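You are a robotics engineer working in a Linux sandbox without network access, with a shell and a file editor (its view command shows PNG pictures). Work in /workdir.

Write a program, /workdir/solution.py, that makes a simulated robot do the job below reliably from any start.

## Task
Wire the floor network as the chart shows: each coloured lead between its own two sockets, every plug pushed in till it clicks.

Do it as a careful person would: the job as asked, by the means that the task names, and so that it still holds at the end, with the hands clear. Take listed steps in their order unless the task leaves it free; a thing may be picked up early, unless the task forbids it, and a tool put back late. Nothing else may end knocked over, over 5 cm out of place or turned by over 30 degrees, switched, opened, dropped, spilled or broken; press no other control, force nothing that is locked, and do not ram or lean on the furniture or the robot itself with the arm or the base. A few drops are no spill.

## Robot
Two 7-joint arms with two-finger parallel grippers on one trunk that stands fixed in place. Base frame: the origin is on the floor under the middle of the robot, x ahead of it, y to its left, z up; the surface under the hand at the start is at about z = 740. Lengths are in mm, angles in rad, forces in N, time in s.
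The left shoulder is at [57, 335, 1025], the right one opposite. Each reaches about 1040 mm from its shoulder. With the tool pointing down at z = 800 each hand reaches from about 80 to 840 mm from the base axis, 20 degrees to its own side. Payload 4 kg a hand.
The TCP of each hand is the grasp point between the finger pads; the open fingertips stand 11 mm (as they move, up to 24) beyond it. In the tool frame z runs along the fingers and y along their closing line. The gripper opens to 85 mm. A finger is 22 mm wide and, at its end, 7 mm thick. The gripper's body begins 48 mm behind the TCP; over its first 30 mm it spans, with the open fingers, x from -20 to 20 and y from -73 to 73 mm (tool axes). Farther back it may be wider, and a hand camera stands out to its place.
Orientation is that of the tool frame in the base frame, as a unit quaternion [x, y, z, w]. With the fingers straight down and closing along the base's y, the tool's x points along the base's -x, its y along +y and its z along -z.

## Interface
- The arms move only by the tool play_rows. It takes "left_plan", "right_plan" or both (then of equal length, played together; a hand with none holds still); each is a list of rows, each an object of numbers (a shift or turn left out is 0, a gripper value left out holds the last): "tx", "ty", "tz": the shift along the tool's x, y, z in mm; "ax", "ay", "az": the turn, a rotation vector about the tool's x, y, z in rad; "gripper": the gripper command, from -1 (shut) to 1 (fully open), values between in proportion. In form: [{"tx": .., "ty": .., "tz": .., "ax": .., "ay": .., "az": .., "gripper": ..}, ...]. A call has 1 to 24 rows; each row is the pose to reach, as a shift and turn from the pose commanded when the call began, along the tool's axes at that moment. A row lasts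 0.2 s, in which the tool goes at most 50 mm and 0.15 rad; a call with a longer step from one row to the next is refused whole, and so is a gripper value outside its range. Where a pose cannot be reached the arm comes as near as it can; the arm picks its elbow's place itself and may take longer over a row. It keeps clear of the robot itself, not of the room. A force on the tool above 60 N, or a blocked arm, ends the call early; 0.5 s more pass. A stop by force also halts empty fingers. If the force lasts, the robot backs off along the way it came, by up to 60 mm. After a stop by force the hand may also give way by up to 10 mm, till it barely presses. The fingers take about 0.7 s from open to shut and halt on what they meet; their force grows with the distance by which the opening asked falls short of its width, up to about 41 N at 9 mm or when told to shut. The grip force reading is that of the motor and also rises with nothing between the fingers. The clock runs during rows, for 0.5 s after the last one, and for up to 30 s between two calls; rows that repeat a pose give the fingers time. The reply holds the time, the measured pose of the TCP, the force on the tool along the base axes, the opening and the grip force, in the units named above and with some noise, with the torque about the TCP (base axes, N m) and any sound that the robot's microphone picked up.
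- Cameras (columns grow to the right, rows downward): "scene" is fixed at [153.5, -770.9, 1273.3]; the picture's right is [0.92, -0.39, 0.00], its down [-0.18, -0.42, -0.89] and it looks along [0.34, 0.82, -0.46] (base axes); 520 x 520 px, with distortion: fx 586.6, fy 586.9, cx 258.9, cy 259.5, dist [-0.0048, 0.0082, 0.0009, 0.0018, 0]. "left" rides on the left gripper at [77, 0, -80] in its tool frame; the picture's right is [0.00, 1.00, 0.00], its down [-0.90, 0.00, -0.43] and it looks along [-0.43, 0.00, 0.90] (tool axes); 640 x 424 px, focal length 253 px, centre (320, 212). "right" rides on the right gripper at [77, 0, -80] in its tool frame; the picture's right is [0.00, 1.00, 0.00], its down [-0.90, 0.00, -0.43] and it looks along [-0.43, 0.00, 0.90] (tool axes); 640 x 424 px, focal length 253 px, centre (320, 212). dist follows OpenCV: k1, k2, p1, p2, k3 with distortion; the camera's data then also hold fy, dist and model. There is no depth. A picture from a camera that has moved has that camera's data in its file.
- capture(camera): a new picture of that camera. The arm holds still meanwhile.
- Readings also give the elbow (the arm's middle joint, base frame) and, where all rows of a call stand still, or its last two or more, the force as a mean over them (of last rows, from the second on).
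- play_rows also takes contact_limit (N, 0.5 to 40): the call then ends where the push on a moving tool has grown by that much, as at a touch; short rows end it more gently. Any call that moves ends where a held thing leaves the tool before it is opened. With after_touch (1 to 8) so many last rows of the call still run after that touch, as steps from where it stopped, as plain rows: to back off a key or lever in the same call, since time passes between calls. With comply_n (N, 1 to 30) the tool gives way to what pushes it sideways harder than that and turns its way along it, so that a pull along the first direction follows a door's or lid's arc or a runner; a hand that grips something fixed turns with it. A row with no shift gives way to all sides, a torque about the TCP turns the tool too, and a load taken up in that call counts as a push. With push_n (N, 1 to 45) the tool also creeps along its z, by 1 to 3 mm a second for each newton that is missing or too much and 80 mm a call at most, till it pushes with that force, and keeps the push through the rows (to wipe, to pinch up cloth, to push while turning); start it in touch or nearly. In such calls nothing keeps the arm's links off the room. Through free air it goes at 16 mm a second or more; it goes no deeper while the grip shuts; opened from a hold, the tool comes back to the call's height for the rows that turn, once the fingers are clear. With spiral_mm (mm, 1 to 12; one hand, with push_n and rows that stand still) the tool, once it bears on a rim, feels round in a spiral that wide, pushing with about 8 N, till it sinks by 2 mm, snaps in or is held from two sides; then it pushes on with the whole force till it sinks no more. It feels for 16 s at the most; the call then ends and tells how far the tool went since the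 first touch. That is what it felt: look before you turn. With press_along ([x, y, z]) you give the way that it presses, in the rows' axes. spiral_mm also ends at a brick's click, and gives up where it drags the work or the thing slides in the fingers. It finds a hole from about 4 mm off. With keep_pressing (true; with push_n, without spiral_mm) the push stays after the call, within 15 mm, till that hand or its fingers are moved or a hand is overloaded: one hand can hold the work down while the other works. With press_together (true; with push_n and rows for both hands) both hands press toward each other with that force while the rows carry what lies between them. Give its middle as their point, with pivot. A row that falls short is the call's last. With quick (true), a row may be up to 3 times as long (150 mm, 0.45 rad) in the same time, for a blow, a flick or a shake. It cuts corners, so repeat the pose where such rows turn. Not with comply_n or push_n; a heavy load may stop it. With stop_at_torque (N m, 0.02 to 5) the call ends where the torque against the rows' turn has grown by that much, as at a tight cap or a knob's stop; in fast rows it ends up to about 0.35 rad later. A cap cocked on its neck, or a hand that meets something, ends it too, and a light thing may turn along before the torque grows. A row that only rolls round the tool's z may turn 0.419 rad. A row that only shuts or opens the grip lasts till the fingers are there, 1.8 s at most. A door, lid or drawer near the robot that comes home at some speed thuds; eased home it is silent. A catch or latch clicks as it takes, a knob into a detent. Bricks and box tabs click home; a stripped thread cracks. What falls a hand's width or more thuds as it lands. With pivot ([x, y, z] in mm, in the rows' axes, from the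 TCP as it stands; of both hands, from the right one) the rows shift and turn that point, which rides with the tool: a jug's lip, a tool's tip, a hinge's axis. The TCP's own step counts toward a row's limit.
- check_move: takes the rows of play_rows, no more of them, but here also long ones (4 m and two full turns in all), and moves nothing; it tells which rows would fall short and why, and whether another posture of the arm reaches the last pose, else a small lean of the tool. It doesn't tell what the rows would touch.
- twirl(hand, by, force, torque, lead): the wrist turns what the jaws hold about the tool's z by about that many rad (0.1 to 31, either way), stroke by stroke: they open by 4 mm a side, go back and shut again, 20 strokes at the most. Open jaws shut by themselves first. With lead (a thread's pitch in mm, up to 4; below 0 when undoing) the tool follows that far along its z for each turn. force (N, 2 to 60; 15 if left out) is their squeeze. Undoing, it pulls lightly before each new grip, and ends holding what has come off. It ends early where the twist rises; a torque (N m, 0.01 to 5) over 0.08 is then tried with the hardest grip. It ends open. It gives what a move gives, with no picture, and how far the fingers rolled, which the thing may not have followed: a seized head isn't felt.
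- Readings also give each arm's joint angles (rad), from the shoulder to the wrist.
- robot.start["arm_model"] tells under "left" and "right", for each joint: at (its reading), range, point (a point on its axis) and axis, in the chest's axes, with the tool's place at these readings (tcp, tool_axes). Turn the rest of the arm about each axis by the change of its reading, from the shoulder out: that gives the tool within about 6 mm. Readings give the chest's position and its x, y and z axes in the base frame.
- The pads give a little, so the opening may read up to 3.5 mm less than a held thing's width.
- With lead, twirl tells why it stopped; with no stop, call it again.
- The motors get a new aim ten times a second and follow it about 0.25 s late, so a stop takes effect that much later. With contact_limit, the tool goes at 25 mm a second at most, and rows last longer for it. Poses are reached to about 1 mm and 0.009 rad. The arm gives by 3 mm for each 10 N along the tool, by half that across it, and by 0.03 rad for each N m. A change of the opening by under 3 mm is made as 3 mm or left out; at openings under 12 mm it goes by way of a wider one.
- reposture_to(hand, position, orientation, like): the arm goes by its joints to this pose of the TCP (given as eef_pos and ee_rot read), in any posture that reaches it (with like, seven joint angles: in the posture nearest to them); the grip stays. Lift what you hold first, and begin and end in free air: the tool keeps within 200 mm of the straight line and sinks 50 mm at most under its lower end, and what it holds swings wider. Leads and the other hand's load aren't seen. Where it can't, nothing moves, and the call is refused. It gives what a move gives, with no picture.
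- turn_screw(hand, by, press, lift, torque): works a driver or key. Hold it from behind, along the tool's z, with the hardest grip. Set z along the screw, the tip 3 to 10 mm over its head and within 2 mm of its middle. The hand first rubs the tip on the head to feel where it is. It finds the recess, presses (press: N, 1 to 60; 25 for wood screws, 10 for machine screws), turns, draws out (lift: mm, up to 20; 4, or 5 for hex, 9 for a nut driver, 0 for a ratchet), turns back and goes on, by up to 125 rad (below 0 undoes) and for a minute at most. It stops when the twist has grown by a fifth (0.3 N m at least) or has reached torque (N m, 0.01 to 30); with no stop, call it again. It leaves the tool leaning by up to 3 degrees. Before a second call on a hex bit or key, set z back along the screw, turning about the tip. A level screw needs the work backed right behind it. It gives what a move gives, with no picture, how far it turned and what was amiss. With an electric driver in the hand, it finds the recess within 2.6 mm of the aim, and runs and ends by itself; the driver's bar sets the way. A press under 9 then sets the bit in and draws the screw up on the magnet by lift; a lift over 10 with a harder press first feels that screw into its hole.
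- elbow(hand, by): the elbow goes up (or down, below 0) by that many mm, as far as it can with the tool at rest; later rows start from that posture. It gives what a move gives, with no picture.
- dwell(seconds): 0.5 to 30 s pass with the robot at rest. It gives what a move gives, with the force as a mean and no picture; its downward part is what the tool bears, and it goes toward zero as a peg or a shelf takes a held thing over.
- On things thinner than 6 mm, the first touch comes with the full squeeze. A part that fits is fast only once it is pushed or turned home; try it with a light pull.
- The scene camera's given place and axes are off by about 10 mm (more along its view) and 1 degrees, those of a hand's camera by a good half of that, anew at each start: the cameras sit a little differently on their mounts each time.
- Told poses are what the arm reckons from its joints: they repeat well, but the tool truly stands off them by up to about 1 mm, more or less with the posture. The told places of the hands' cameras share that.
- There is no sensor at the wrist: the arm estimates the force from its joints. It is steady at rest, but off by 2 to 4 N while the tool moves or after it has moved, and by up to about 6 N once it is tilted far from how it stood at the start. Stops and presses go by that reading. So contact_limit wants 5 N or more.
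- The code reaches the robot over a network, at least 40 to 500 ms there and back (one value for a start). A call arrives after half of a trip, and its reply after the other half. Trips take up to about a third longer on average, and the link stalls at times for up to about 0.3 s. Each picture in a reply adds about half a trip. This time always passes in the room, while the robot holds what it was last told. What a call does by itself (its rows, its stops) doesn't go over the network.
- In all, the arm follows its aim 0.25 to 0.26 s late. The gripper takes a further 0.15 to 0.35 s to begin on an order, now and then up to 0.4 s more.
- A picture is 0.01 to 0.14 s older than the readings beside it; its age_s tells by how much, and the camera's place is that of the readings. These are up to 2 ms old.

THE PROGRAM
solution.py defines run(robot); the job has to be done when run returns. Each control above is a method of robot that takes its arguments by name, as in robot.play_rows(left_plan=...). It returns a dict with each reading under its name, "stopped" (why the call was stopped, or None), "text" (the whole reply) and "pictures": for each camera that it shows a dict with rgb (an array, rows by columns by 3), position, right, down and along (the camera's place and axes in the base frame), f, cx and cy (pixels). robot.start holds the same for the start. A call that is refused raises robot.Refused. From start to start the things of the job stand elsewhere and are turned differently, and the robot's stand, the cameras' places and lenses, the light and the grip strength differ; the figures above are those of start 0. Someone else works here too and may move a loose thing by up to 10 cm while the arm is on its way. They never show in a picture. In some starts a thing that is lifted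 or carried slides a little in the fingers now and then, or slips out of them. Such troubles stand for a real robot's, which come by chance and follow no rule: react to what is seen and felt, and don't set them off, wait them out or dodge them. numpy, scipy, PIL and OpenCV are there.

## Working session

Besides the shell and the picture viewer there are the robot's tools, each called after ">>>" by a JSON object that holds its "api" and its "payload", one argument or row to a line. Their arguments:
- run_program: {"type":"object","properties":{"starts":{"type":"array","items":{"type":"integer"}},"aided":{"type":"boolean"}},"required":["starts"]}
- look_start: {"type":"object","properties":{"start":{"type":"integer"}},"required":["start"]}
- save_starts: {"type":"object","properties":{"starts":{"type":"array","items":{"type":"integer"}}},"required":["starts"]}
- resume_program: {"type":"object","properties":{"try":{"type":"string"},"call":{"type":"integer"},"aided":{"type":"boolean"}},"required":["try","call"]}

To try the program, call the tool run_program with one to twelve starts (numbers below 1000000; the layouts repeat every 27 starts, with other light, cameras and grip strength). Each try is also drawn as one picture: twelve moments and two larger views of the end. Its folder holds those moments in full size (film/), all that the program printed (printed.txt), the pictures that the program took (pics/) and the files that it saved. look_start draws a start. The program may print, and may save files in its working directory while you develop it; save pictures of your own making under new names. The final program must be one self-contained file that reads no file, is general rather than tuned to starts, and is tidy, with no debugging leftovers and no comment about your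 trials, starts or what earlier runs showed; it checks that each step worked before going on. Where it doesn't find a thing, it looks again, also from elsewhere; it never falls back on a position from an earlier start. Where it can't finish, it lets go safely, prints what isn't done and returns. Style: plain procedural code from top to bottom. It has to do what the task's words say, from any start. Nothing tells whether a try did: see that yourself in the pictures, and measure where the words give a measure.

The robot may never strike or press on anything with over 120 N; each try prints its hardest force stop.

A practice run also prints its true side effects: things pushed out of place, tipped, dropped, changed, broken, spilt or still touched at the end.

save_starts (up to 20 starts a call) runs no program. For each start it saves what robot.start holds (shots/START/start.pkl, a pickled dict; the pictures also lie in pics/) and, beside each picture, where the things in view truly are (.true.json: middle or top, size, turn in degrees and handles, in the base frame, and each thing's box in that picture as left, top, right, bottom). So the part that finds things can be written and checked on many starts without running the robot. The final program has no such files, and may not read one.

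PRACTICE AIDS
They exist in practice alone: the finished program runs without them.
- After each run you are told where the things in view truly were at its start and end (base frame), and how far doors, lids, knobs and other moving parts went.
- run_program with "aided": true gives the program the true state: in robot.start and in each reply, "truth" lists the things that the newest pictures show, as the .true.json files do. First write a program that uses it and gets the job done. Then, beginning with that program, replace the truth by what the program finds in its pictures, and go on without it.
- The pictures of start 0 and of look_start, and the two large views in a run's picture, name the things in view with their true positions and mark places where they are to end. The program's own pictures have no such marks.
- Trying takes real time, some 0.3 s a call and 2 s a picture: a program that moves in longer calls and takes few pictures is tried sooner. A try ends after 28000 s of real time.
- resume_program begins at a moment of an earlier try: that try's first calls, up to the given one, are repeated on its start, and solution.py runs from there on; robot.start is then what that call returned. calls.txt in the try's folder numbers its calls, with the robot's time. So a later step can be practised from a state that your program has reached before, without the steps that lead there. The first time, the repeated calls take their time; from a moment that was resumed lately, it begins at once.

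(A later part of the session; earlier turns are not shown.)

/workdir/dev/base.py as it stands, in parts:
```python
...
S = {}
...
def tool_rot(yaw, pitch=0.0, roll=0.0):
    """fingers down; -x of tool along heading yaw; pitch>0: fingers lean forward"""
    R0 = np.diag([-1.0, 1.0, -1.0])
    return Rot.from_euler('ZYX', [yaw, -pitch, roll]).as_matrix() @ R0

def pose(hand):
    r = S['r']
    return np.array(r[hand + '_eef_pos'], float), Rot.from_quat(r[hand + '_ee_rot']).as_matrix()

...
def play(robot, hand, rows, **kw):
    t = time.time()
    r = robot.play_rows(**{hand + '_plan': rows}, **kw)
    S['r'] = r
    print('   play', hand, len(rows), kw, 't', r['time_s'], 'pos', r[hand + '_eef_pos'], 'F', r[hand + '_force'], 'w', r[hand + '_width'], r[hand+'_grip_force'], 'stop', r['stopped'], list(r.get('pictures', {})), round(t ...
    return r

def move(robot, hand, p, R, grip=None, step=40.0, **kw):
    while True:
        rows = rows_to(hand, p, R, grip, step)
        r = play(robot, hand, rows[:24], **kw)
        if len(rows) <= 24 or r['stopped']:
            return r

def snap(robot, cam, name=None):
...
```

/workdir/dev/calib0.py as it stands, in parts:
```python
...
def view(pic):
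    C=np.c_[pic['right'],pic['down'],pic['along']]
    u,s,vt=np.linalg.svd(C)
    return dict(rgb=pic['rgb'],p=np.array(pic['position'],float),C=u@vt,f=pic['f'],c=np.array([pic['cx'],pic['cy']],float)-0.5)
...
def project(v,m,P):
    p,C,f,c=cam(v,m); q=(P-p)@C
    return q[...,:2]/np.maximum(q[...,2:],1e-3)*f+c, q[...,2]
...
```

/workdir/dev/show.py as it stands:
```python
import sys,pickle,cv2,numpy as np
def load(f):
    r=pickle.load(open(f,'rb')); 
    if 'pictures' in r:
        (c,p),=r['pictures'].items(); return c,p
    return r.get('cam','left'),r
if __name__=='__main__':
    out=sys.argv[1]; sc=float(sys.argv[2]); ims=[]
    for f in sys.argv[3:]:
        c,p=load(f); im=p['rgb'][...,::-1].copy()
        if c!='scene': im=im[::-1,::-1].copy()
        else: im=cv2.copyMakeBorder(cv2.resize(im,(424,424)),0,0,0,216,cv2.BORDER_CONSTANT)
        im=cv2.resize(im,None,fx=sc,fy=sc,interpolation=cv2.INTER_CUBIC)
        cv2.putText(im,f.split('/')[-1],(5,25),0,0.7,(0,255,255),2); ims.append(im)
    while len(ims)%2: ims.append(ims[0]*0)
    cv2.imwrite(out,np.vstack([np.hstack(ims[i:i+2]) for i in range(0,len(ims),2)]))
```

View /workdir/view/a.png

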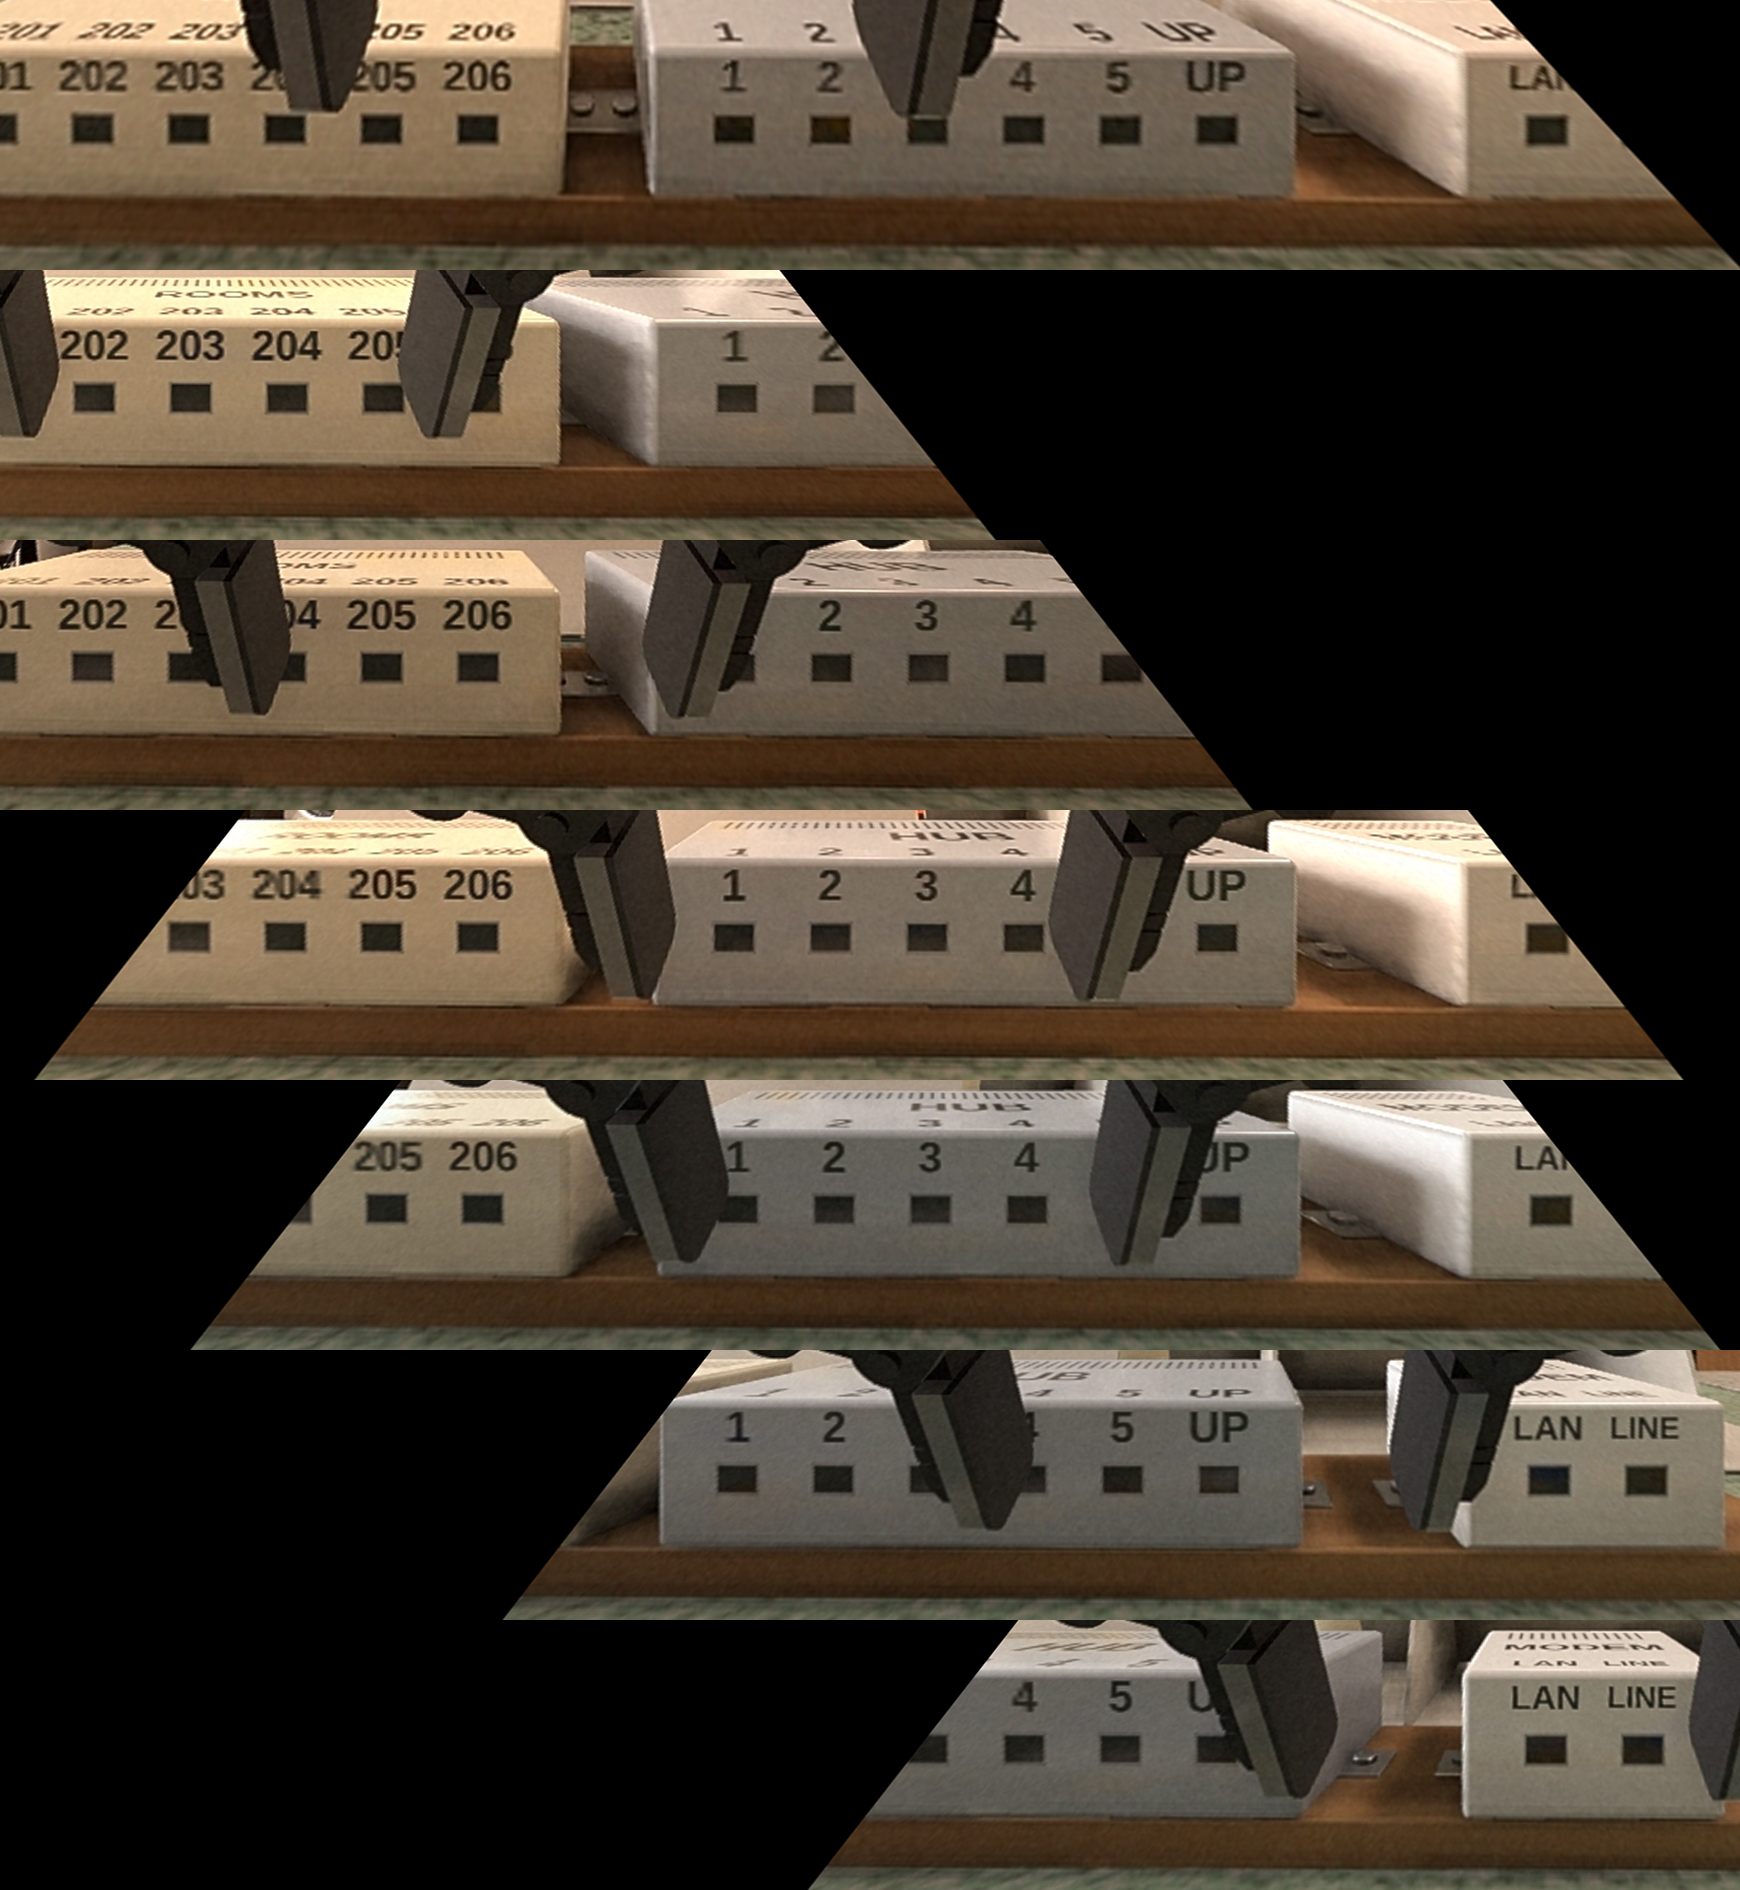

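```bash
cd /workdir; cat > dev/meas2.py <<'EOF'
from meas import *
m,z=pickle.load(open(f'{D}/left_m.pk','rb'))
W=[view(pickle.load(open(f'runs/003_start0/a{i}.pkl','rb'))['pictures']['left']) for i in (5,6,7,8,9)]
def box(x0,x1,w,h,zc=0): 
    return np.array([[x,y,zc+z] for x in (x0,x1) for y in (-w/2,w/2) for z in (-h/2,h/2)])
E=[(i,j) for i in range(8) for j in range(i+1,8) if bin(i^j).count('1')==1]
ims=[]
for v in W:
    o=np.array([346,436,747.3]); R=Rot.from_euler('z',94,degrees=True).as_matrix()
    c,_=project(v,m,o); c=np.round(c).astype(int); k=6
    im=cv2.resize(cv2.getRectSubPix(v['rgb'],(101,101),tuple(map(float,c))),None,fx=k,fy=k,interpolation=cv2.INTER_CUBIC)
    im2=im.copy()
    for B in (box(-13,11,14,13.5),box(11,24,11.7,8)):
        uv,_=project(v,m,o+B@R.T); uv=((uv-c+50.5)*k-0.5)
        for i,j in E: cv2.line(im2,tuple(np.round(uv[i]).astype(int)),tuple(np.round(uv[j]).astype(int)),(0,255,255),1)
    ims.append(np.vstack([im[::-1,::-1],im2[::-1,::-1]]))
cv2.imwrite('view/a.png',np.hstack([ims[1],ims[2],ims[4]])[...,::-1])
EOF
python3 dev/meas2.py
```

```text
(no output)
```

View /workdir/view/a.png

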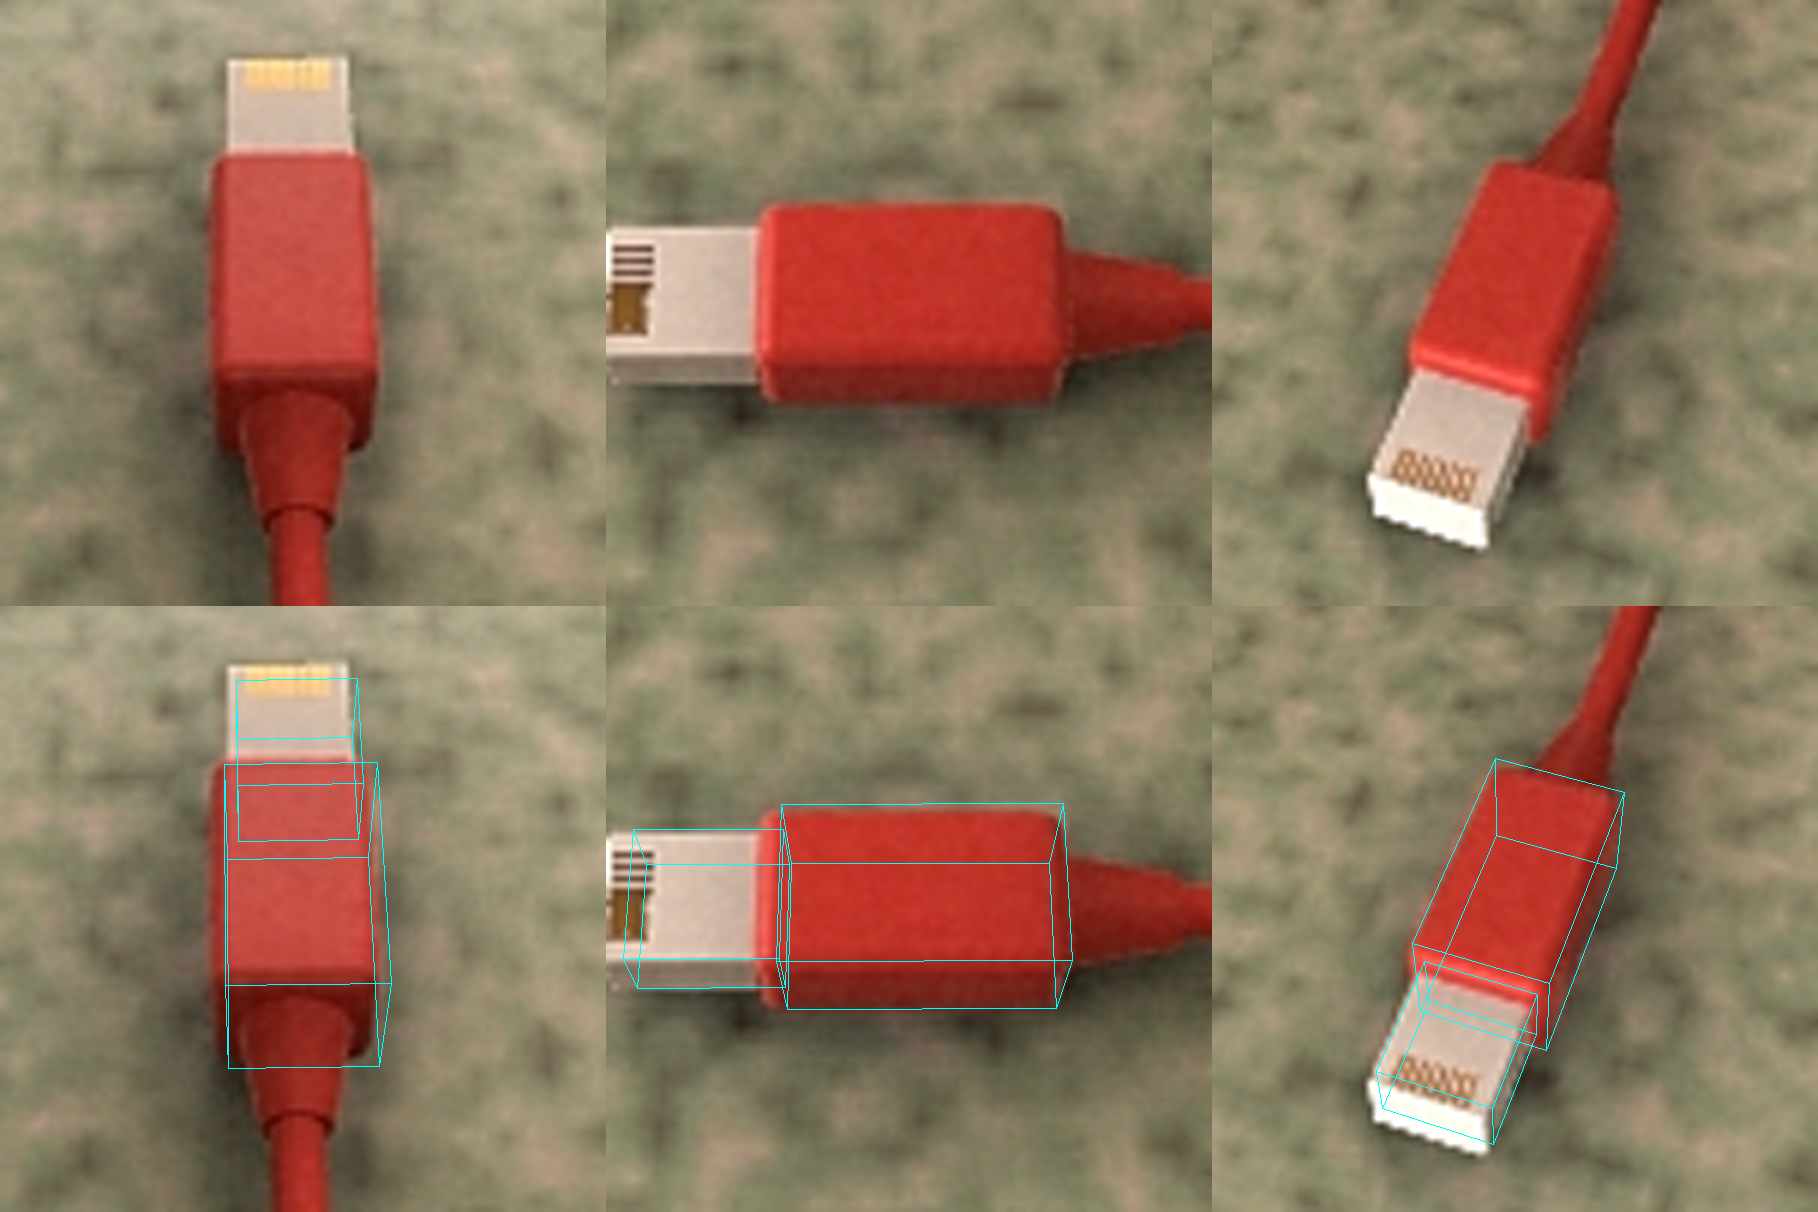

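```bash
cd /workdir; cat > dev/e3.py <<'EOF'
YAW = 0.0782
N = np.array([np.cos(YAW), np.sin(YAW), 0]); E = np.array([np.sin(YAW), -np.cos(YAW), 0])
def socket(u):
    return np.array([589.44, 130, 782.0]) + u * E
def g(w): return 2 * w / 85 - 1
def run(robot):
    S['r'] = robot.start
    h = 'left'
    hd = np.radians(91); a = np.array([np.cos(hd), np.sin(hd), 0])
    c = np.array([491, 419, 747.]) - 3 * a
    move(robot, h, c + [0, 0, 60], tool_rot(hd), grip=g(30))
    move(robot, h, c + [0, 0, 18.5], tool_rot(hd), contact_limit=8)
    snap(robot, h, 'b0')
    play(robot, h, [{'gripper': -1}])
    snap(robot, h, 'b1')
    move(robot, h, c + [0, 0, 55], tool_rot(hd), step=20)
    snap(robot, h, 'b2')
    s = socket(-120.7) + [0, 0, 18.5]
    move(robot, h, s - 60 * N, tool_rot(YAW), step=20)
    snap(robot, h, 'b3'); snap(robot, 'scene', 'b3s')
    move(robot, h, s - 35 * N, tool_rot(YAW), step=20)
    move(robot, h, s - 35 * N, tool_rot(YAW), step=20)
    snap(robot, h, 'b4')
    for i in range(12):
        r = play(robot, h, [{'tx': -2.0}, {'tx': -2.0}, {'tx': -2.0}])
        print(i, (pose(h)[0] - s) @ N, [l for l in r['text'].split('\n') if 'sound' in l or 'heard' in l or 'click' in l], r[h + '_torque'])
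        if i in (4, 7, 11): snap(robot, h, f'b5_{i}')
    print(r['text'])
    print([t for t in r['truth'] if 'white' in t['name']])
EOF
cat dev/base.py dev/e3.py > solution.py
```

```text
(no output)
```

>>> {"api": "run_program", "payload": {
  "starts": [0],
  "aided": true
}}

```text
start 0: the program ran to its end; ended at 30 s after 28 calls; force stops 0; side effects: net white lead a is still touched; picture: runs/005_start0/film.png
truly, at the start (base frame, mm): red lead middle [363.0, 169.0, 743.0]; red plug middle [346.0, 436.0, 747.0], turned 4.0 degrees; red plug middle [371.0, -98.0, 747.0], turned 179.0 degrees; green lead middle [402.0, -46.0, 743.0]; green plug middle [385.0, 222.0, 747.0], turned 2.0 degrees; green plug middle [405.0, -313.0, 747.0], turned 179.0 degrees; yellow lead middle [523.0, -58.0, 743.0]; yellow plug middle [529.0, 209.0, 747.0], turned -1.0 degrees; yellow plug middle [517.0, -326.0, 747.0], turned 179.0 degrees; blue lead middle [460.0, 66.0, 743.0]; blue plug middle [416.0, 330.0, 747.0], turned 9.0 degrees; blue plug middle [504.0, -198.0, 747.0], turned -171.0 degrees; white lead middle [498.0, 151.0, 743.0]; white plug middle [491.0, 419.0, 747.0], turned 1.0 degrees; white plug middle [505.0, -116.0, 747.0], turned -179.0 degrees; wiring chart middle [813.0, 288.0, 862.0], turned -86.0 degrees
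truly, at the end (base frame, mm): red lead middle [363.0, 169.0, 743.0]; red plug middle [346.0, 436.0, 747.0], turned 4.0 degrees; red plug middle [371.0, -98.0, 747.0], turned 179.0 degrees; green lead middle [402.0, -46.0, 743.0]; green plug middle [385.0, 222.0, 747.0], turned 2.0 degrees; green plug middle [405.0, -313.0, 747.0], turned 179.0 degrees; yellow lead middle [523.0, -58.0, 743.0]; yellow plug middle [529.0, 209.0, 747.0], turned -1.0 degrees; yellow plug middle [517.0, -326.0, 747.0], turned 179.0 degrees; blue lead middle [437.0, 58.0, 743.0]; blue plug middle [413.0, 319.0, 747.0], turned -8.0 degrees; blue plug middle [504.0, -199.0, 747.0], turned -171.0 degrees; white lead middle [473.0, 86.0, 751.0]; white plug middle [568.0, 248.0, 782.0], turned -86.0 degrees; white plug middle [513.0, -158.0, 747.0], turned 176.0 degrees; wiring chart middle [813.0, 288.0, 862.0], turned -86.0 degrees
14.5 40.5 stop None [] 2.1 []
4 -26.228813572090694 [] [0.06, 0.02, 0.11]
   snap left b5_4 0.8
   play left 3 {} t 22.1 pos [555.3, 247.6, 800.7] F [-4.9, -1.1, 0.9] w 14.5 40.9 stop None [] 2.4 []
5 -24.84871612357364 [] [0.16, -0.02, 0.02]
   play left 3 {} t 23.3 pos [557.5, 248.0, 800.3] F [-4.7, -0.3, 0.8] w 14.5 40.8 stop None [] 2.7 []
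6 -22.624191331328948 [] [-0.08, 0.0, 0.07]
   play left 3 {} t 24.6 pos [558.7, 248.0, 800.6] F [-6.4, -0.5, 2.1] w 14.5 40.7 stop None [] 2.5 []
7 -21.427858605901992 [] [-0.06, 0.11, 0.11]
   snap left b5_7 0.7
   play left 3 {} t 26.0 pos [559.2, 248.2, 800.6] F [-7.6, -0.4, 2.5] w 14.5 40.5 stop None [] 2.4 []
8 -20.913762572493123 [] [-0.05, 0.2, 0.0]
   play left 3 {} t 27.2 pos [559.9, 248.0, 800.6] F [-10.7, -0.3, 3.5] w 14.5 41.5 stop None [] 2.1 []
9 -20.23152588047515 [] [-0.06, 0.11, -0.04]
   play left 3 {} t 28.5 pos [561.1, 248.3, 800.7] F [-12.3, -0.7, 3.9] w 14.5 40.5 stop None [] 2.3 []
10 -19.01175705832671 [] [-0.08, 0.26, 0.01]
   play left 3 {} t 29.7 pos [563.7, 248.1, 800.6] F [-11.5, -0.6, 3.1] w 14.5 40.9 stop None [] 2.9 []
11 -16.435326884382704 ['heard: snap'] [-0.04, 0.04, -0.03]
   snap left b5_11 0.8
time_s: 29.7
left_eef_pos: [563.7, 248.1, 800.6]
left_ee_rot: [-0.04, 0.999, 0.002, -0.004]
left_force: [-11.5, -0.6, 3.1]
left_mean force: [-13.4, -0.42, 3.97]
left_torque: [-0.04, 0.04, -0.03]
left_width: 14.5
left_grip_force: 40.9
left_joint angles: [-0.243, 0.888, -0.705, 1.574, 0.67, 0.942, 2.37]
left_elbow: [373.0, 415.2, 1293.0]
right_eef_pos: [454.6, -68.8, 1025.6]
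right_ee_rot: [0.0, 1.0, 0.0, 0.0]
right_force: [0.1, -0.1, -0.2]
right_mean force: [0.11, -0.14, -0.21]
right_torque: [0.04, -0.01, 0.02]
right_width: 85.1
right_grip_force: 0.1
right_joint angles: [0.412, 0.428, -0.264, 1.395, 0.112, 1.332, 2.463]
right_elbow: [221.0, -265.9, 1408.1]
left joints allow a turn about the tool's z of: [0.873, -6.283]
chest position: [-0.4, 0.2, 1024.8]
chest axes: [[1.0, 0.0, 0.0003], [0.0, 1.0, 0.0], [-0.0003, 0.0, 1.0]]
heard: snap
[{'name': 'white lead', 'centre': [473.0, 86.0, 751.0], 'corners': [[454.0, 217.0, 761.0], [514.0, -135.0, 747.0], [514.0, -135.0, 747.0], [545.0, 246.0, 782.0]], 'top_z': 782.0}, {'name': 'white plug', 'centre': [567.0, 248.0, 782.0], 'size': [14.0, 14.0, 49.0], 'yaw': -86.0, 'tilt': 90, 'foot_top_z': [775.0, 789.0]}, {'name': 'white plug', 'centre': [513.0, -158.0, 747.0], 'size': [14.0, 14.0, 49.0], 'yaw': 176.0, 'tilt': 90, 'foot_top_z': [740.0, 753.0]}]
```

```bash
cd /workdir; D=runs/005_start0; head -32 $D/printed.txt; python3 dev/show.py view/a.png 1.2 $D/b{0,1,2,3,4,5_4,5_11,3s}.pkl
```

```text
   play left 13 {} t 3.3 pos [491.0, 416.3, 807.0] F [0.0, -0.3, 0.7] w 29.9 0.2 stop None [] 2.8 []
   play left 2 {'contact_limit': 8} t 5.6 pos [490.4, 416.0, 765.2] F [0.1, 0.1, 1.0] w 29.9 0.1 stop None [] 1.9 []
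   snap left b0 0.9
   play left 1 {} t 7.4 pos [490.8, 415.9, 765.6] F [0.1, 0.2, 1.2] w 14.5 40.3 stop None [] 2.2 []
   snap left b1 0.6
   play left 2 {} t 8.8 pos [491.6, 416.0, 801.8] F [0.1, 0.7, -0.6] w 14.5 40.9 stop None [] 2.8 []
   snap left b2 0.8
   play left 12 {} t 12.0 pos [519.2, 245.4, 801.1] F [-0.7, 0.7, 0.4] w 14.5 41.0 stop None [] 12.4 []
   snap left b3 1.1
   snap scene b3s 1.1
   play left 2 {} t 13.4 pos [545.8, 247.9, 799.9] F [-0.9, -0.4, -0.2] w 14.5 41.1 stop None [] 3.6 []
   play left 1 {} t 14.2 pos [545.1, 247.1, 800.8] F [-0.5, -0.1, -0.2] w 14.5 40.5 stop None [] 2.2 []
   snap left b4 0.8
   play left 3 {} t 15.6 pos [546.5, 247.6, 800.8] F [-0.9, 0.0, -0.2] w 14.5 40.5 stop None [] 2.3 []
0 -33.62182277670427 [] [-0.03, -0.11, -0.16]
   play left 3 {} t 16.9 pos [548.9, 247.8, 801.1] F [-1.2, -0.3, -0.2] w 14.5 40.9 stop None [] 2.2 []
1 -31.213533261369488 [] [0.01, 0.02, 0.05]
   play left 3 {} t 18.1 pos [551.5, 248.2, 800.9] F [-1.1, 0.0, 0.1] w 14.5 40.4 stop None [] 2.0 []
2 -28.59023089398251 [] [-0.08, -0.14, 0.12]
   play left 3 {} t 19.3 pos [552.9, 247.5, 800.2] F [-0.9, 0.2, -0.1] w 14.5 40.7 stop None [] 2.4 []
3 -27.249193606667934 [] [0.02, -0.15, 0.26]
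   play left 3 {} t 20.5 pos [553.9, 247.8, 800.6] F [-3.3, -0.7, -0.1] w 14.5 40.5 stop None [] 2.1 []
4 -26.228813572090694 [] [0.06, 0.02, 0.11]
   snap left b5_4 0.8
   play left 3 {} t 22.1 pos [555.3, 247.6, 800.7] F [-4.9, -1.1, 0.9] w 14.5 40.9 stop None [] 2.4 []
5 -24.84871612357364 [] [0.16, -0.02, 0.02]
   play left 3 {} t 23.3 pos [557.5, 248.0, 800.3] F [-4.7, -0.3, 0.8] w 14.5 40.8 stop None [] 2.7 []
6 -22.624191331328948 [] [-0.08, 0.0, 0.07]
   play left 3 {} t 24.6 pos [558.7, 248.0, 800.6] F [-6.4, -0.5, 2.1] w 14.5 40.7 stop None [] 2.5 []
7 -21.427858605901992 [] [-0.06, 0.11, 0.11]
   snap left b5_7 0.7
   play left 3 {} t 26.0 pos [559.2, 248.2, 800.6] F [-7.6, -0.4, 2.5] w 14.5 40.5 stop None [] 2.4 []
```

View /workdir/view/a.png

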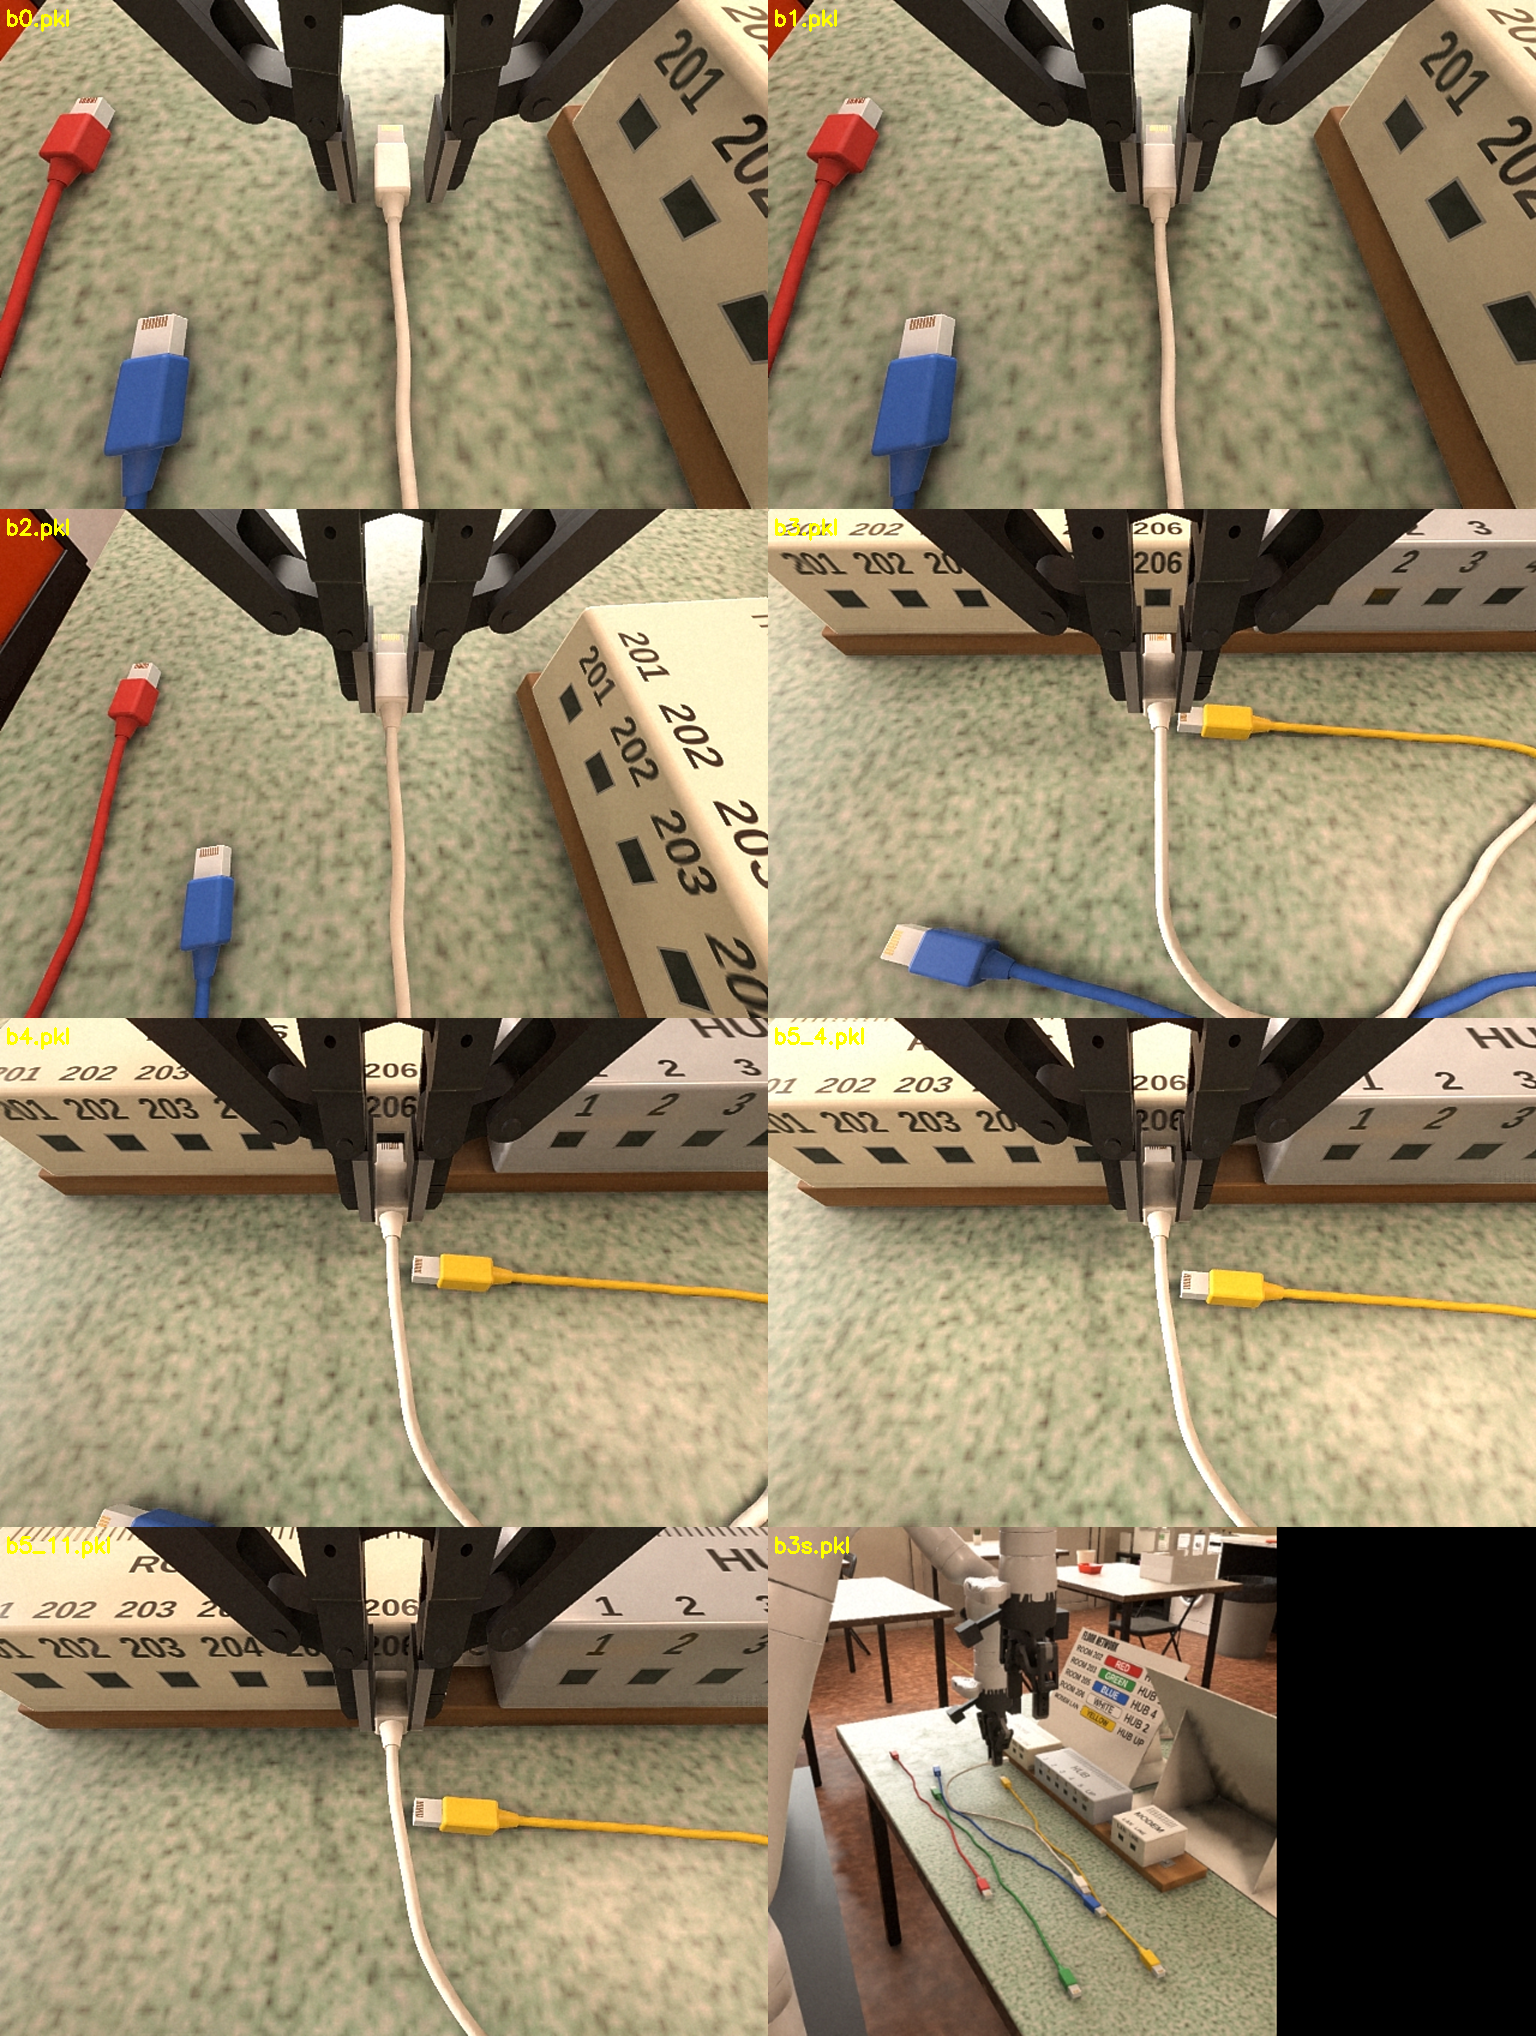

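```bash
cd /workdir; head -14 runs/005_start0/calls.txt; cat > dev/e4.py <<'EOF'
YAW = 0.0782
N = np.array([np.cos(YAW), np.sin(YAW), 0]); E = np.array([np.sin(YAW), -np.cos(YAW), 0])
def socket(u):
    return np.array([589.44, 130, 782.0]) + u * E
def g(w): return 2 * w / 85 - 1
def run(robot):
    S['r'] = robot.start
    h = 'left'
    s = socket(-120.7) + [0, 0, 18.5]
    out = []
    for du, dz, pitch in [(1.5,0,0),(-1.5,0,0),(0,1.5,0),(0,-1.5,0),(3,0,0),(-3,0,0),(0,3,0),(0,-3,0),(0,0,0.15),(0,0,-0.1)]:
        R = tool_rot(YAW, pitch)
        tip = socket(-120.7) + du * E + [0, 0, dz] - 4 * N
        p = tip - R @ np.array([-30, 0, 18.5])
        move(robot, h, p, R); move(robot, h, p, R)
        p0, R0 = pose(h)
        d = R0.T @ N
        r = play(robot, h, [dict(tx=d[0]*k, ty=d[1]*k, tz=d[2]*k) for k in (4, 8, 12, 12, 12)])
        p1, R1 = pose(h); t = p1 + R1 @ np.array([-30, 0, 18.5]) - socket(-120.7)
        out.append(f'{du} {dz} {pitch}: err0 {np.round([(p0-p)@E,(p0-p)[2]],1)} depth {t@N:.1f} u {t@E:.1f} z {t[2]:.1f} F {r[h+"_mean force"]} {r.get("heard")}')
        play(robot, h, [dict(tx=-d[0]*k, ty=-d[1]*k, tz=-d[2]*k) for k in (6, 13)])
    print('\n'.join(out))
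EOF
cat dev/base.py dev/e4.py > solution.py
```

```text
1 3.3 s play_rows
2 5.6 s play_rows
3 5.7 s capture
4 7.4 s play_rows
5 7.5 s capture
6 8.8 s play_rows
7 8.9 s capture
8 12.0 s play_rows
9 12.1 s capture
10 12.3 s capture
11 13.4 s play_rows
12 14.2 s play_rows
13 14.4 s capture
14 15.6 s play_rows
```

>>> {"api": "resume_program", "payload": {
  "try": "005_start0",
  "call": 12,
  "aided": true
}}

```text
start 0: the program ran to its end; ended at 58 s after 40 calls; force stops 0; side effects: net white lead a is still touched; picture: runs/006_start0/film.png
truly, at the start (base frame, mm): red lead middle [363.0, 169.0, 743.0]; red plug middle [346.0, 436.0, 747.0], turned 4.0 degrees; red plug middle [371.0, -98.0, 747.0], turned 179.0 degrees; green lead middle [402.0, -46.0, 743.0]; green plug middle [385.0, 222.0, 747.0], turned 2.0 degrees; green plug middle [405.0, -313.0, 747.0], turned 179.0 degrees; yellow lead middle [523.0, -58.0, 743.0]; yellow plug middle [529.0, 209.0, 747.0], turned -1.0 degrees; yellow plug middle [517.0, -326.0, 747.0], turned 179.0 degrees; blue lead middle [460.0, 66.0, 743.0]; blue plug middle [416.0, 330.0, 747.0], turned 9.0 degrees; blue plug middle [504.0, -198.0, 747.0], turned -171.0 degrees; white lead middle [498.0, 151.0, 743.0]; white plug middle [491.0, 419.0, 747.0], turned 1.0 degrees; white plug middle [505.0, -116.0, 747.0], turned -179.0 degrees; wiring chart middle [813.0, 288.0, 862.0], turned -86.0 degrees
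truly, at the end (base frame, mm): red lead middle [363.0, 169.0, 743.0]; red plug middle [346.0, 436.0, 747.0], turned 4.0 degrees; red plug middle [371.0, -98.0, 747.0], turned 179.0 degrees; green lead middle [402.0, -46.0, 743.0]; green plug middle [385.0, 222.0, 747.0], turned 2.0 degrees; green plug middle [405.0, -313.0, 747.0], turned 179.0 degrees; yellow lead middle [523.0, -58.0, 743.0]; yellow plug middle [529.0, 209.0, 747.0], turned -1.0 degrees; yellow plug middle [517.0, -326.0, 747.0], turned 179.0 degrees; blue lead middle [436.0, 57.0, 743.0]; blue plug middle [413.0, 318.0, 747.0], turned -8.0 degrees; blue plug middle [504.0, -199.0, 747.0], turned -171.0 degrees; white lead middle [466.0, 85.0, 753.0]; white plug middle [549.0, 249.0, 784.0], turned -85.0 degrees; white plug middle [512.0, -160.0, 747.0], turned 179.0 degrees; wiring chart middle [813.0, 288.0, 862.0], turned -86.0 degrees
  play left 2 {} t 40.2 pos [544.3, 250.6, 801.0] F [1.1, 0.3, 0.4] w 14.5 40.9 stop None [] 2.9 []
   play left 1 {} t 41.0 pos [546.0, 247.6, 803.1] F [0.8, 0.2, 0.1] w 14.5 41.5 stop None [] 2.4 []
   play left 1 {} t 41.8 pos [546.5, 248.3, 804.1] F [0.7, -0.3, 0.2] w 14.5 40.7 stop None [] 2.1 []
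   play left 5 {} t 43.5 pos [552.2, 248.5, 803.7] F [-12.2, 0.6, 4.2] w 14.5 40.7 stop None [] 3.6 []
   play left 2 {} t 44.5 pos [545.7, 248.4, 803.6] F [0.6, -0.2, 0.7] w 14.5 40.7 stop None [] 2.7 []
   play left 1 {} t 45.3 pos [545.7, 246.8, 797.3] F [0.6, 0.1, 1.0] w 14.5 40.7 stop None [] 3.2 []
   play left 1 {} t 46.1 pos [546.5, 248.2, 797.1] F [0.9, -0.6, -0.1] w 14.5 41.0 stop None [] 2.4 []
   play left 5 {} t 47.7 pos [552.3, 248.5, 797.4] F [-8.7, -1.3, 1.9] w 14.5 40.8 stop None [] 4.0 []
   play left 2 {} t 48.8 pos [545.4, 248.1, 797.6] F [2.2, -0.5, -0.2] w 14.5 41.1 stop None [] 2.5 []
   play left 2 {} t 49.8 pos [543.5, 246.7, 796.2] F [0.6, -0.9, -0.7] w 14.5 40.4 stop None [] 3.2 []
   play left 1 {} t 50.6 pos [543.7, 248.0, 796.0] F [0.3, -0.9, -0.6] w 14.5 40.7 stop None [] 2.4 []
   play left 5 {} t 52.2 pos [550.8, 247.9, 795.7] F [-10.7, -1.9, 3.8] w 14.5 41.3 stop None [] 4.1 []
   play left 2 {} t 53.3 pos [543.3, 247.4, 796.0] F [1.5, -1.1, -0.8] w 14.5 41.0 stop None [] 2.6 []
   play left 2 {} t 54.3 pos [547.5, 247.8, 803.6] F [0.3, -1.0, -0.6] w 14.5 40.8 stop None [] 3.4 []
   play left 1 {} t 55.1 pos [548.0, 248.1, 802.5] F [0.4, -0.4, -0.4] w 14.5 40.6 stop None [] 2.3 []
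   play left 5 {} t 56.8 pos [557.8, 248.0, 803.2] F [-5.0, -2.2, 0.8] w 14.5 40.9 stop None [] 4.7 []
   play left 2 {} t 57.8 pos [547.3, 249.3, 803.1] F [1.6, -0.4, -0.1] w 14.5 40.6 stop None [] 2.8 []
1.5 0 0: err0 [0.5 0.4] depth 5.4 u 1.0 z -0.1 F [-3.81, 0.98, 1.77] None
-1.5 0 0: err0 [0.5 0.6] depth 1.8 u -1.2 z -0.8 F [-9.59, 1.2, 2.31] None
0 1.5 0: err0 [0.3 0.6] depth 5.5 u 0.5 z 0.2 F [-2.72, 0.33, -1.17] None
0 -1.5 0: err0 [0.1 0. ] depth 2.4 u 0.4 z -1.7 F [-10.39, 0.21, 5.03] None
3 0 0: err0 [-0.5 -0.2] depth 1.9 u 3.4 z -0.8 F [-11.38, 0.32, 4.37] None
-3 0 0: err0 [0.1 0.5] depth 1.9 u -3.3 z -0.9 F [-9.25, 0.65, 2.76] None
0 3 0: err0 [-0.6  0.6] depth 2.0 u -0.5 z 3.0 F [-12.17, 0.47, 4.14] None
0 -3 0: err0 [-0.5 -0.4] depth 1.9 u -0.4 z -3.6 F [-8.71, -1.28, 1.95] None
0 0 0.15: err0 [-0.5  0.2] depth 3.0 u 0.3 z -0.4 F [-10.38, -1.96, 3.54] None
0 0 -0.1: err0 [-0.3 -0.9] depth 5.7 u 0.6 z -0.2 F [-4.92, -2.22, 0.89] None
```

```bash
cd /workdir; cat > dev/e5.py <<'EOF'
YAW = 0.0782
N = np.array([np.cos(YAW), np.sin(YAW), 0]); E = np.array([np.sin(YAW), -np.cos(YAW), 0])
def socket(u):
    return np.array([589.44, 130, 782.0]) + u * E
def g(w): return 2 * w / 85 - 1
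def run(robot):
    S['r'] = robot.start
    h = 'left'
    out = []
    for du, dz, pitch, push in [(-2,-2,0,9),(2.5,2,0,9),(0,0,0.1,25)]:
        R = tool_rot(YAW, pitch)
        tip = socket(-120.7) + du * E + [0, 0, dz] - 2 * N
        p = tip - R @ np.array([-30, 0, 18.5])
        move(robot, h, p, R); move(robot, h, p, R)
        p0, R0 = pose(h)
        d = R0.T @ N
        r = play(robot, h, [{}]*4, push_n=push, spiral_mm=4, press_along=list(map(float,d)))
        p1, R1 = pose(h); t = p1 + R1 @ np.array([-30, 0, 18.5]) - socket(-120.7)
        out.append(f'{du} {dz} {pitch}: err0 {np.round([(p0-p)@E,(p0-p)[2]],1)} depth {t@N:.1f} u {t@E:.1f} z {t[2]:.1f} F {r.get(h+"_mean force")} {r.get("heard")}')
        print([l for l in r['text'].split('\n') if not l.startswith(('right','chest'))], [k for k in r if not k.startswith(('right','chest','left'))])
        for k in range(4):
            r = play(robot, h, [dict(tx=-d[0]*k, ty=-d[1]*k, tz=-d[2]*k) for k in (4, 4, 4)])
            print(r.get('heard'))
    print('\n'.join(out))
EOF
cat dev/base.py dev/e5.py > solution.py
```

```text
(no output)
```

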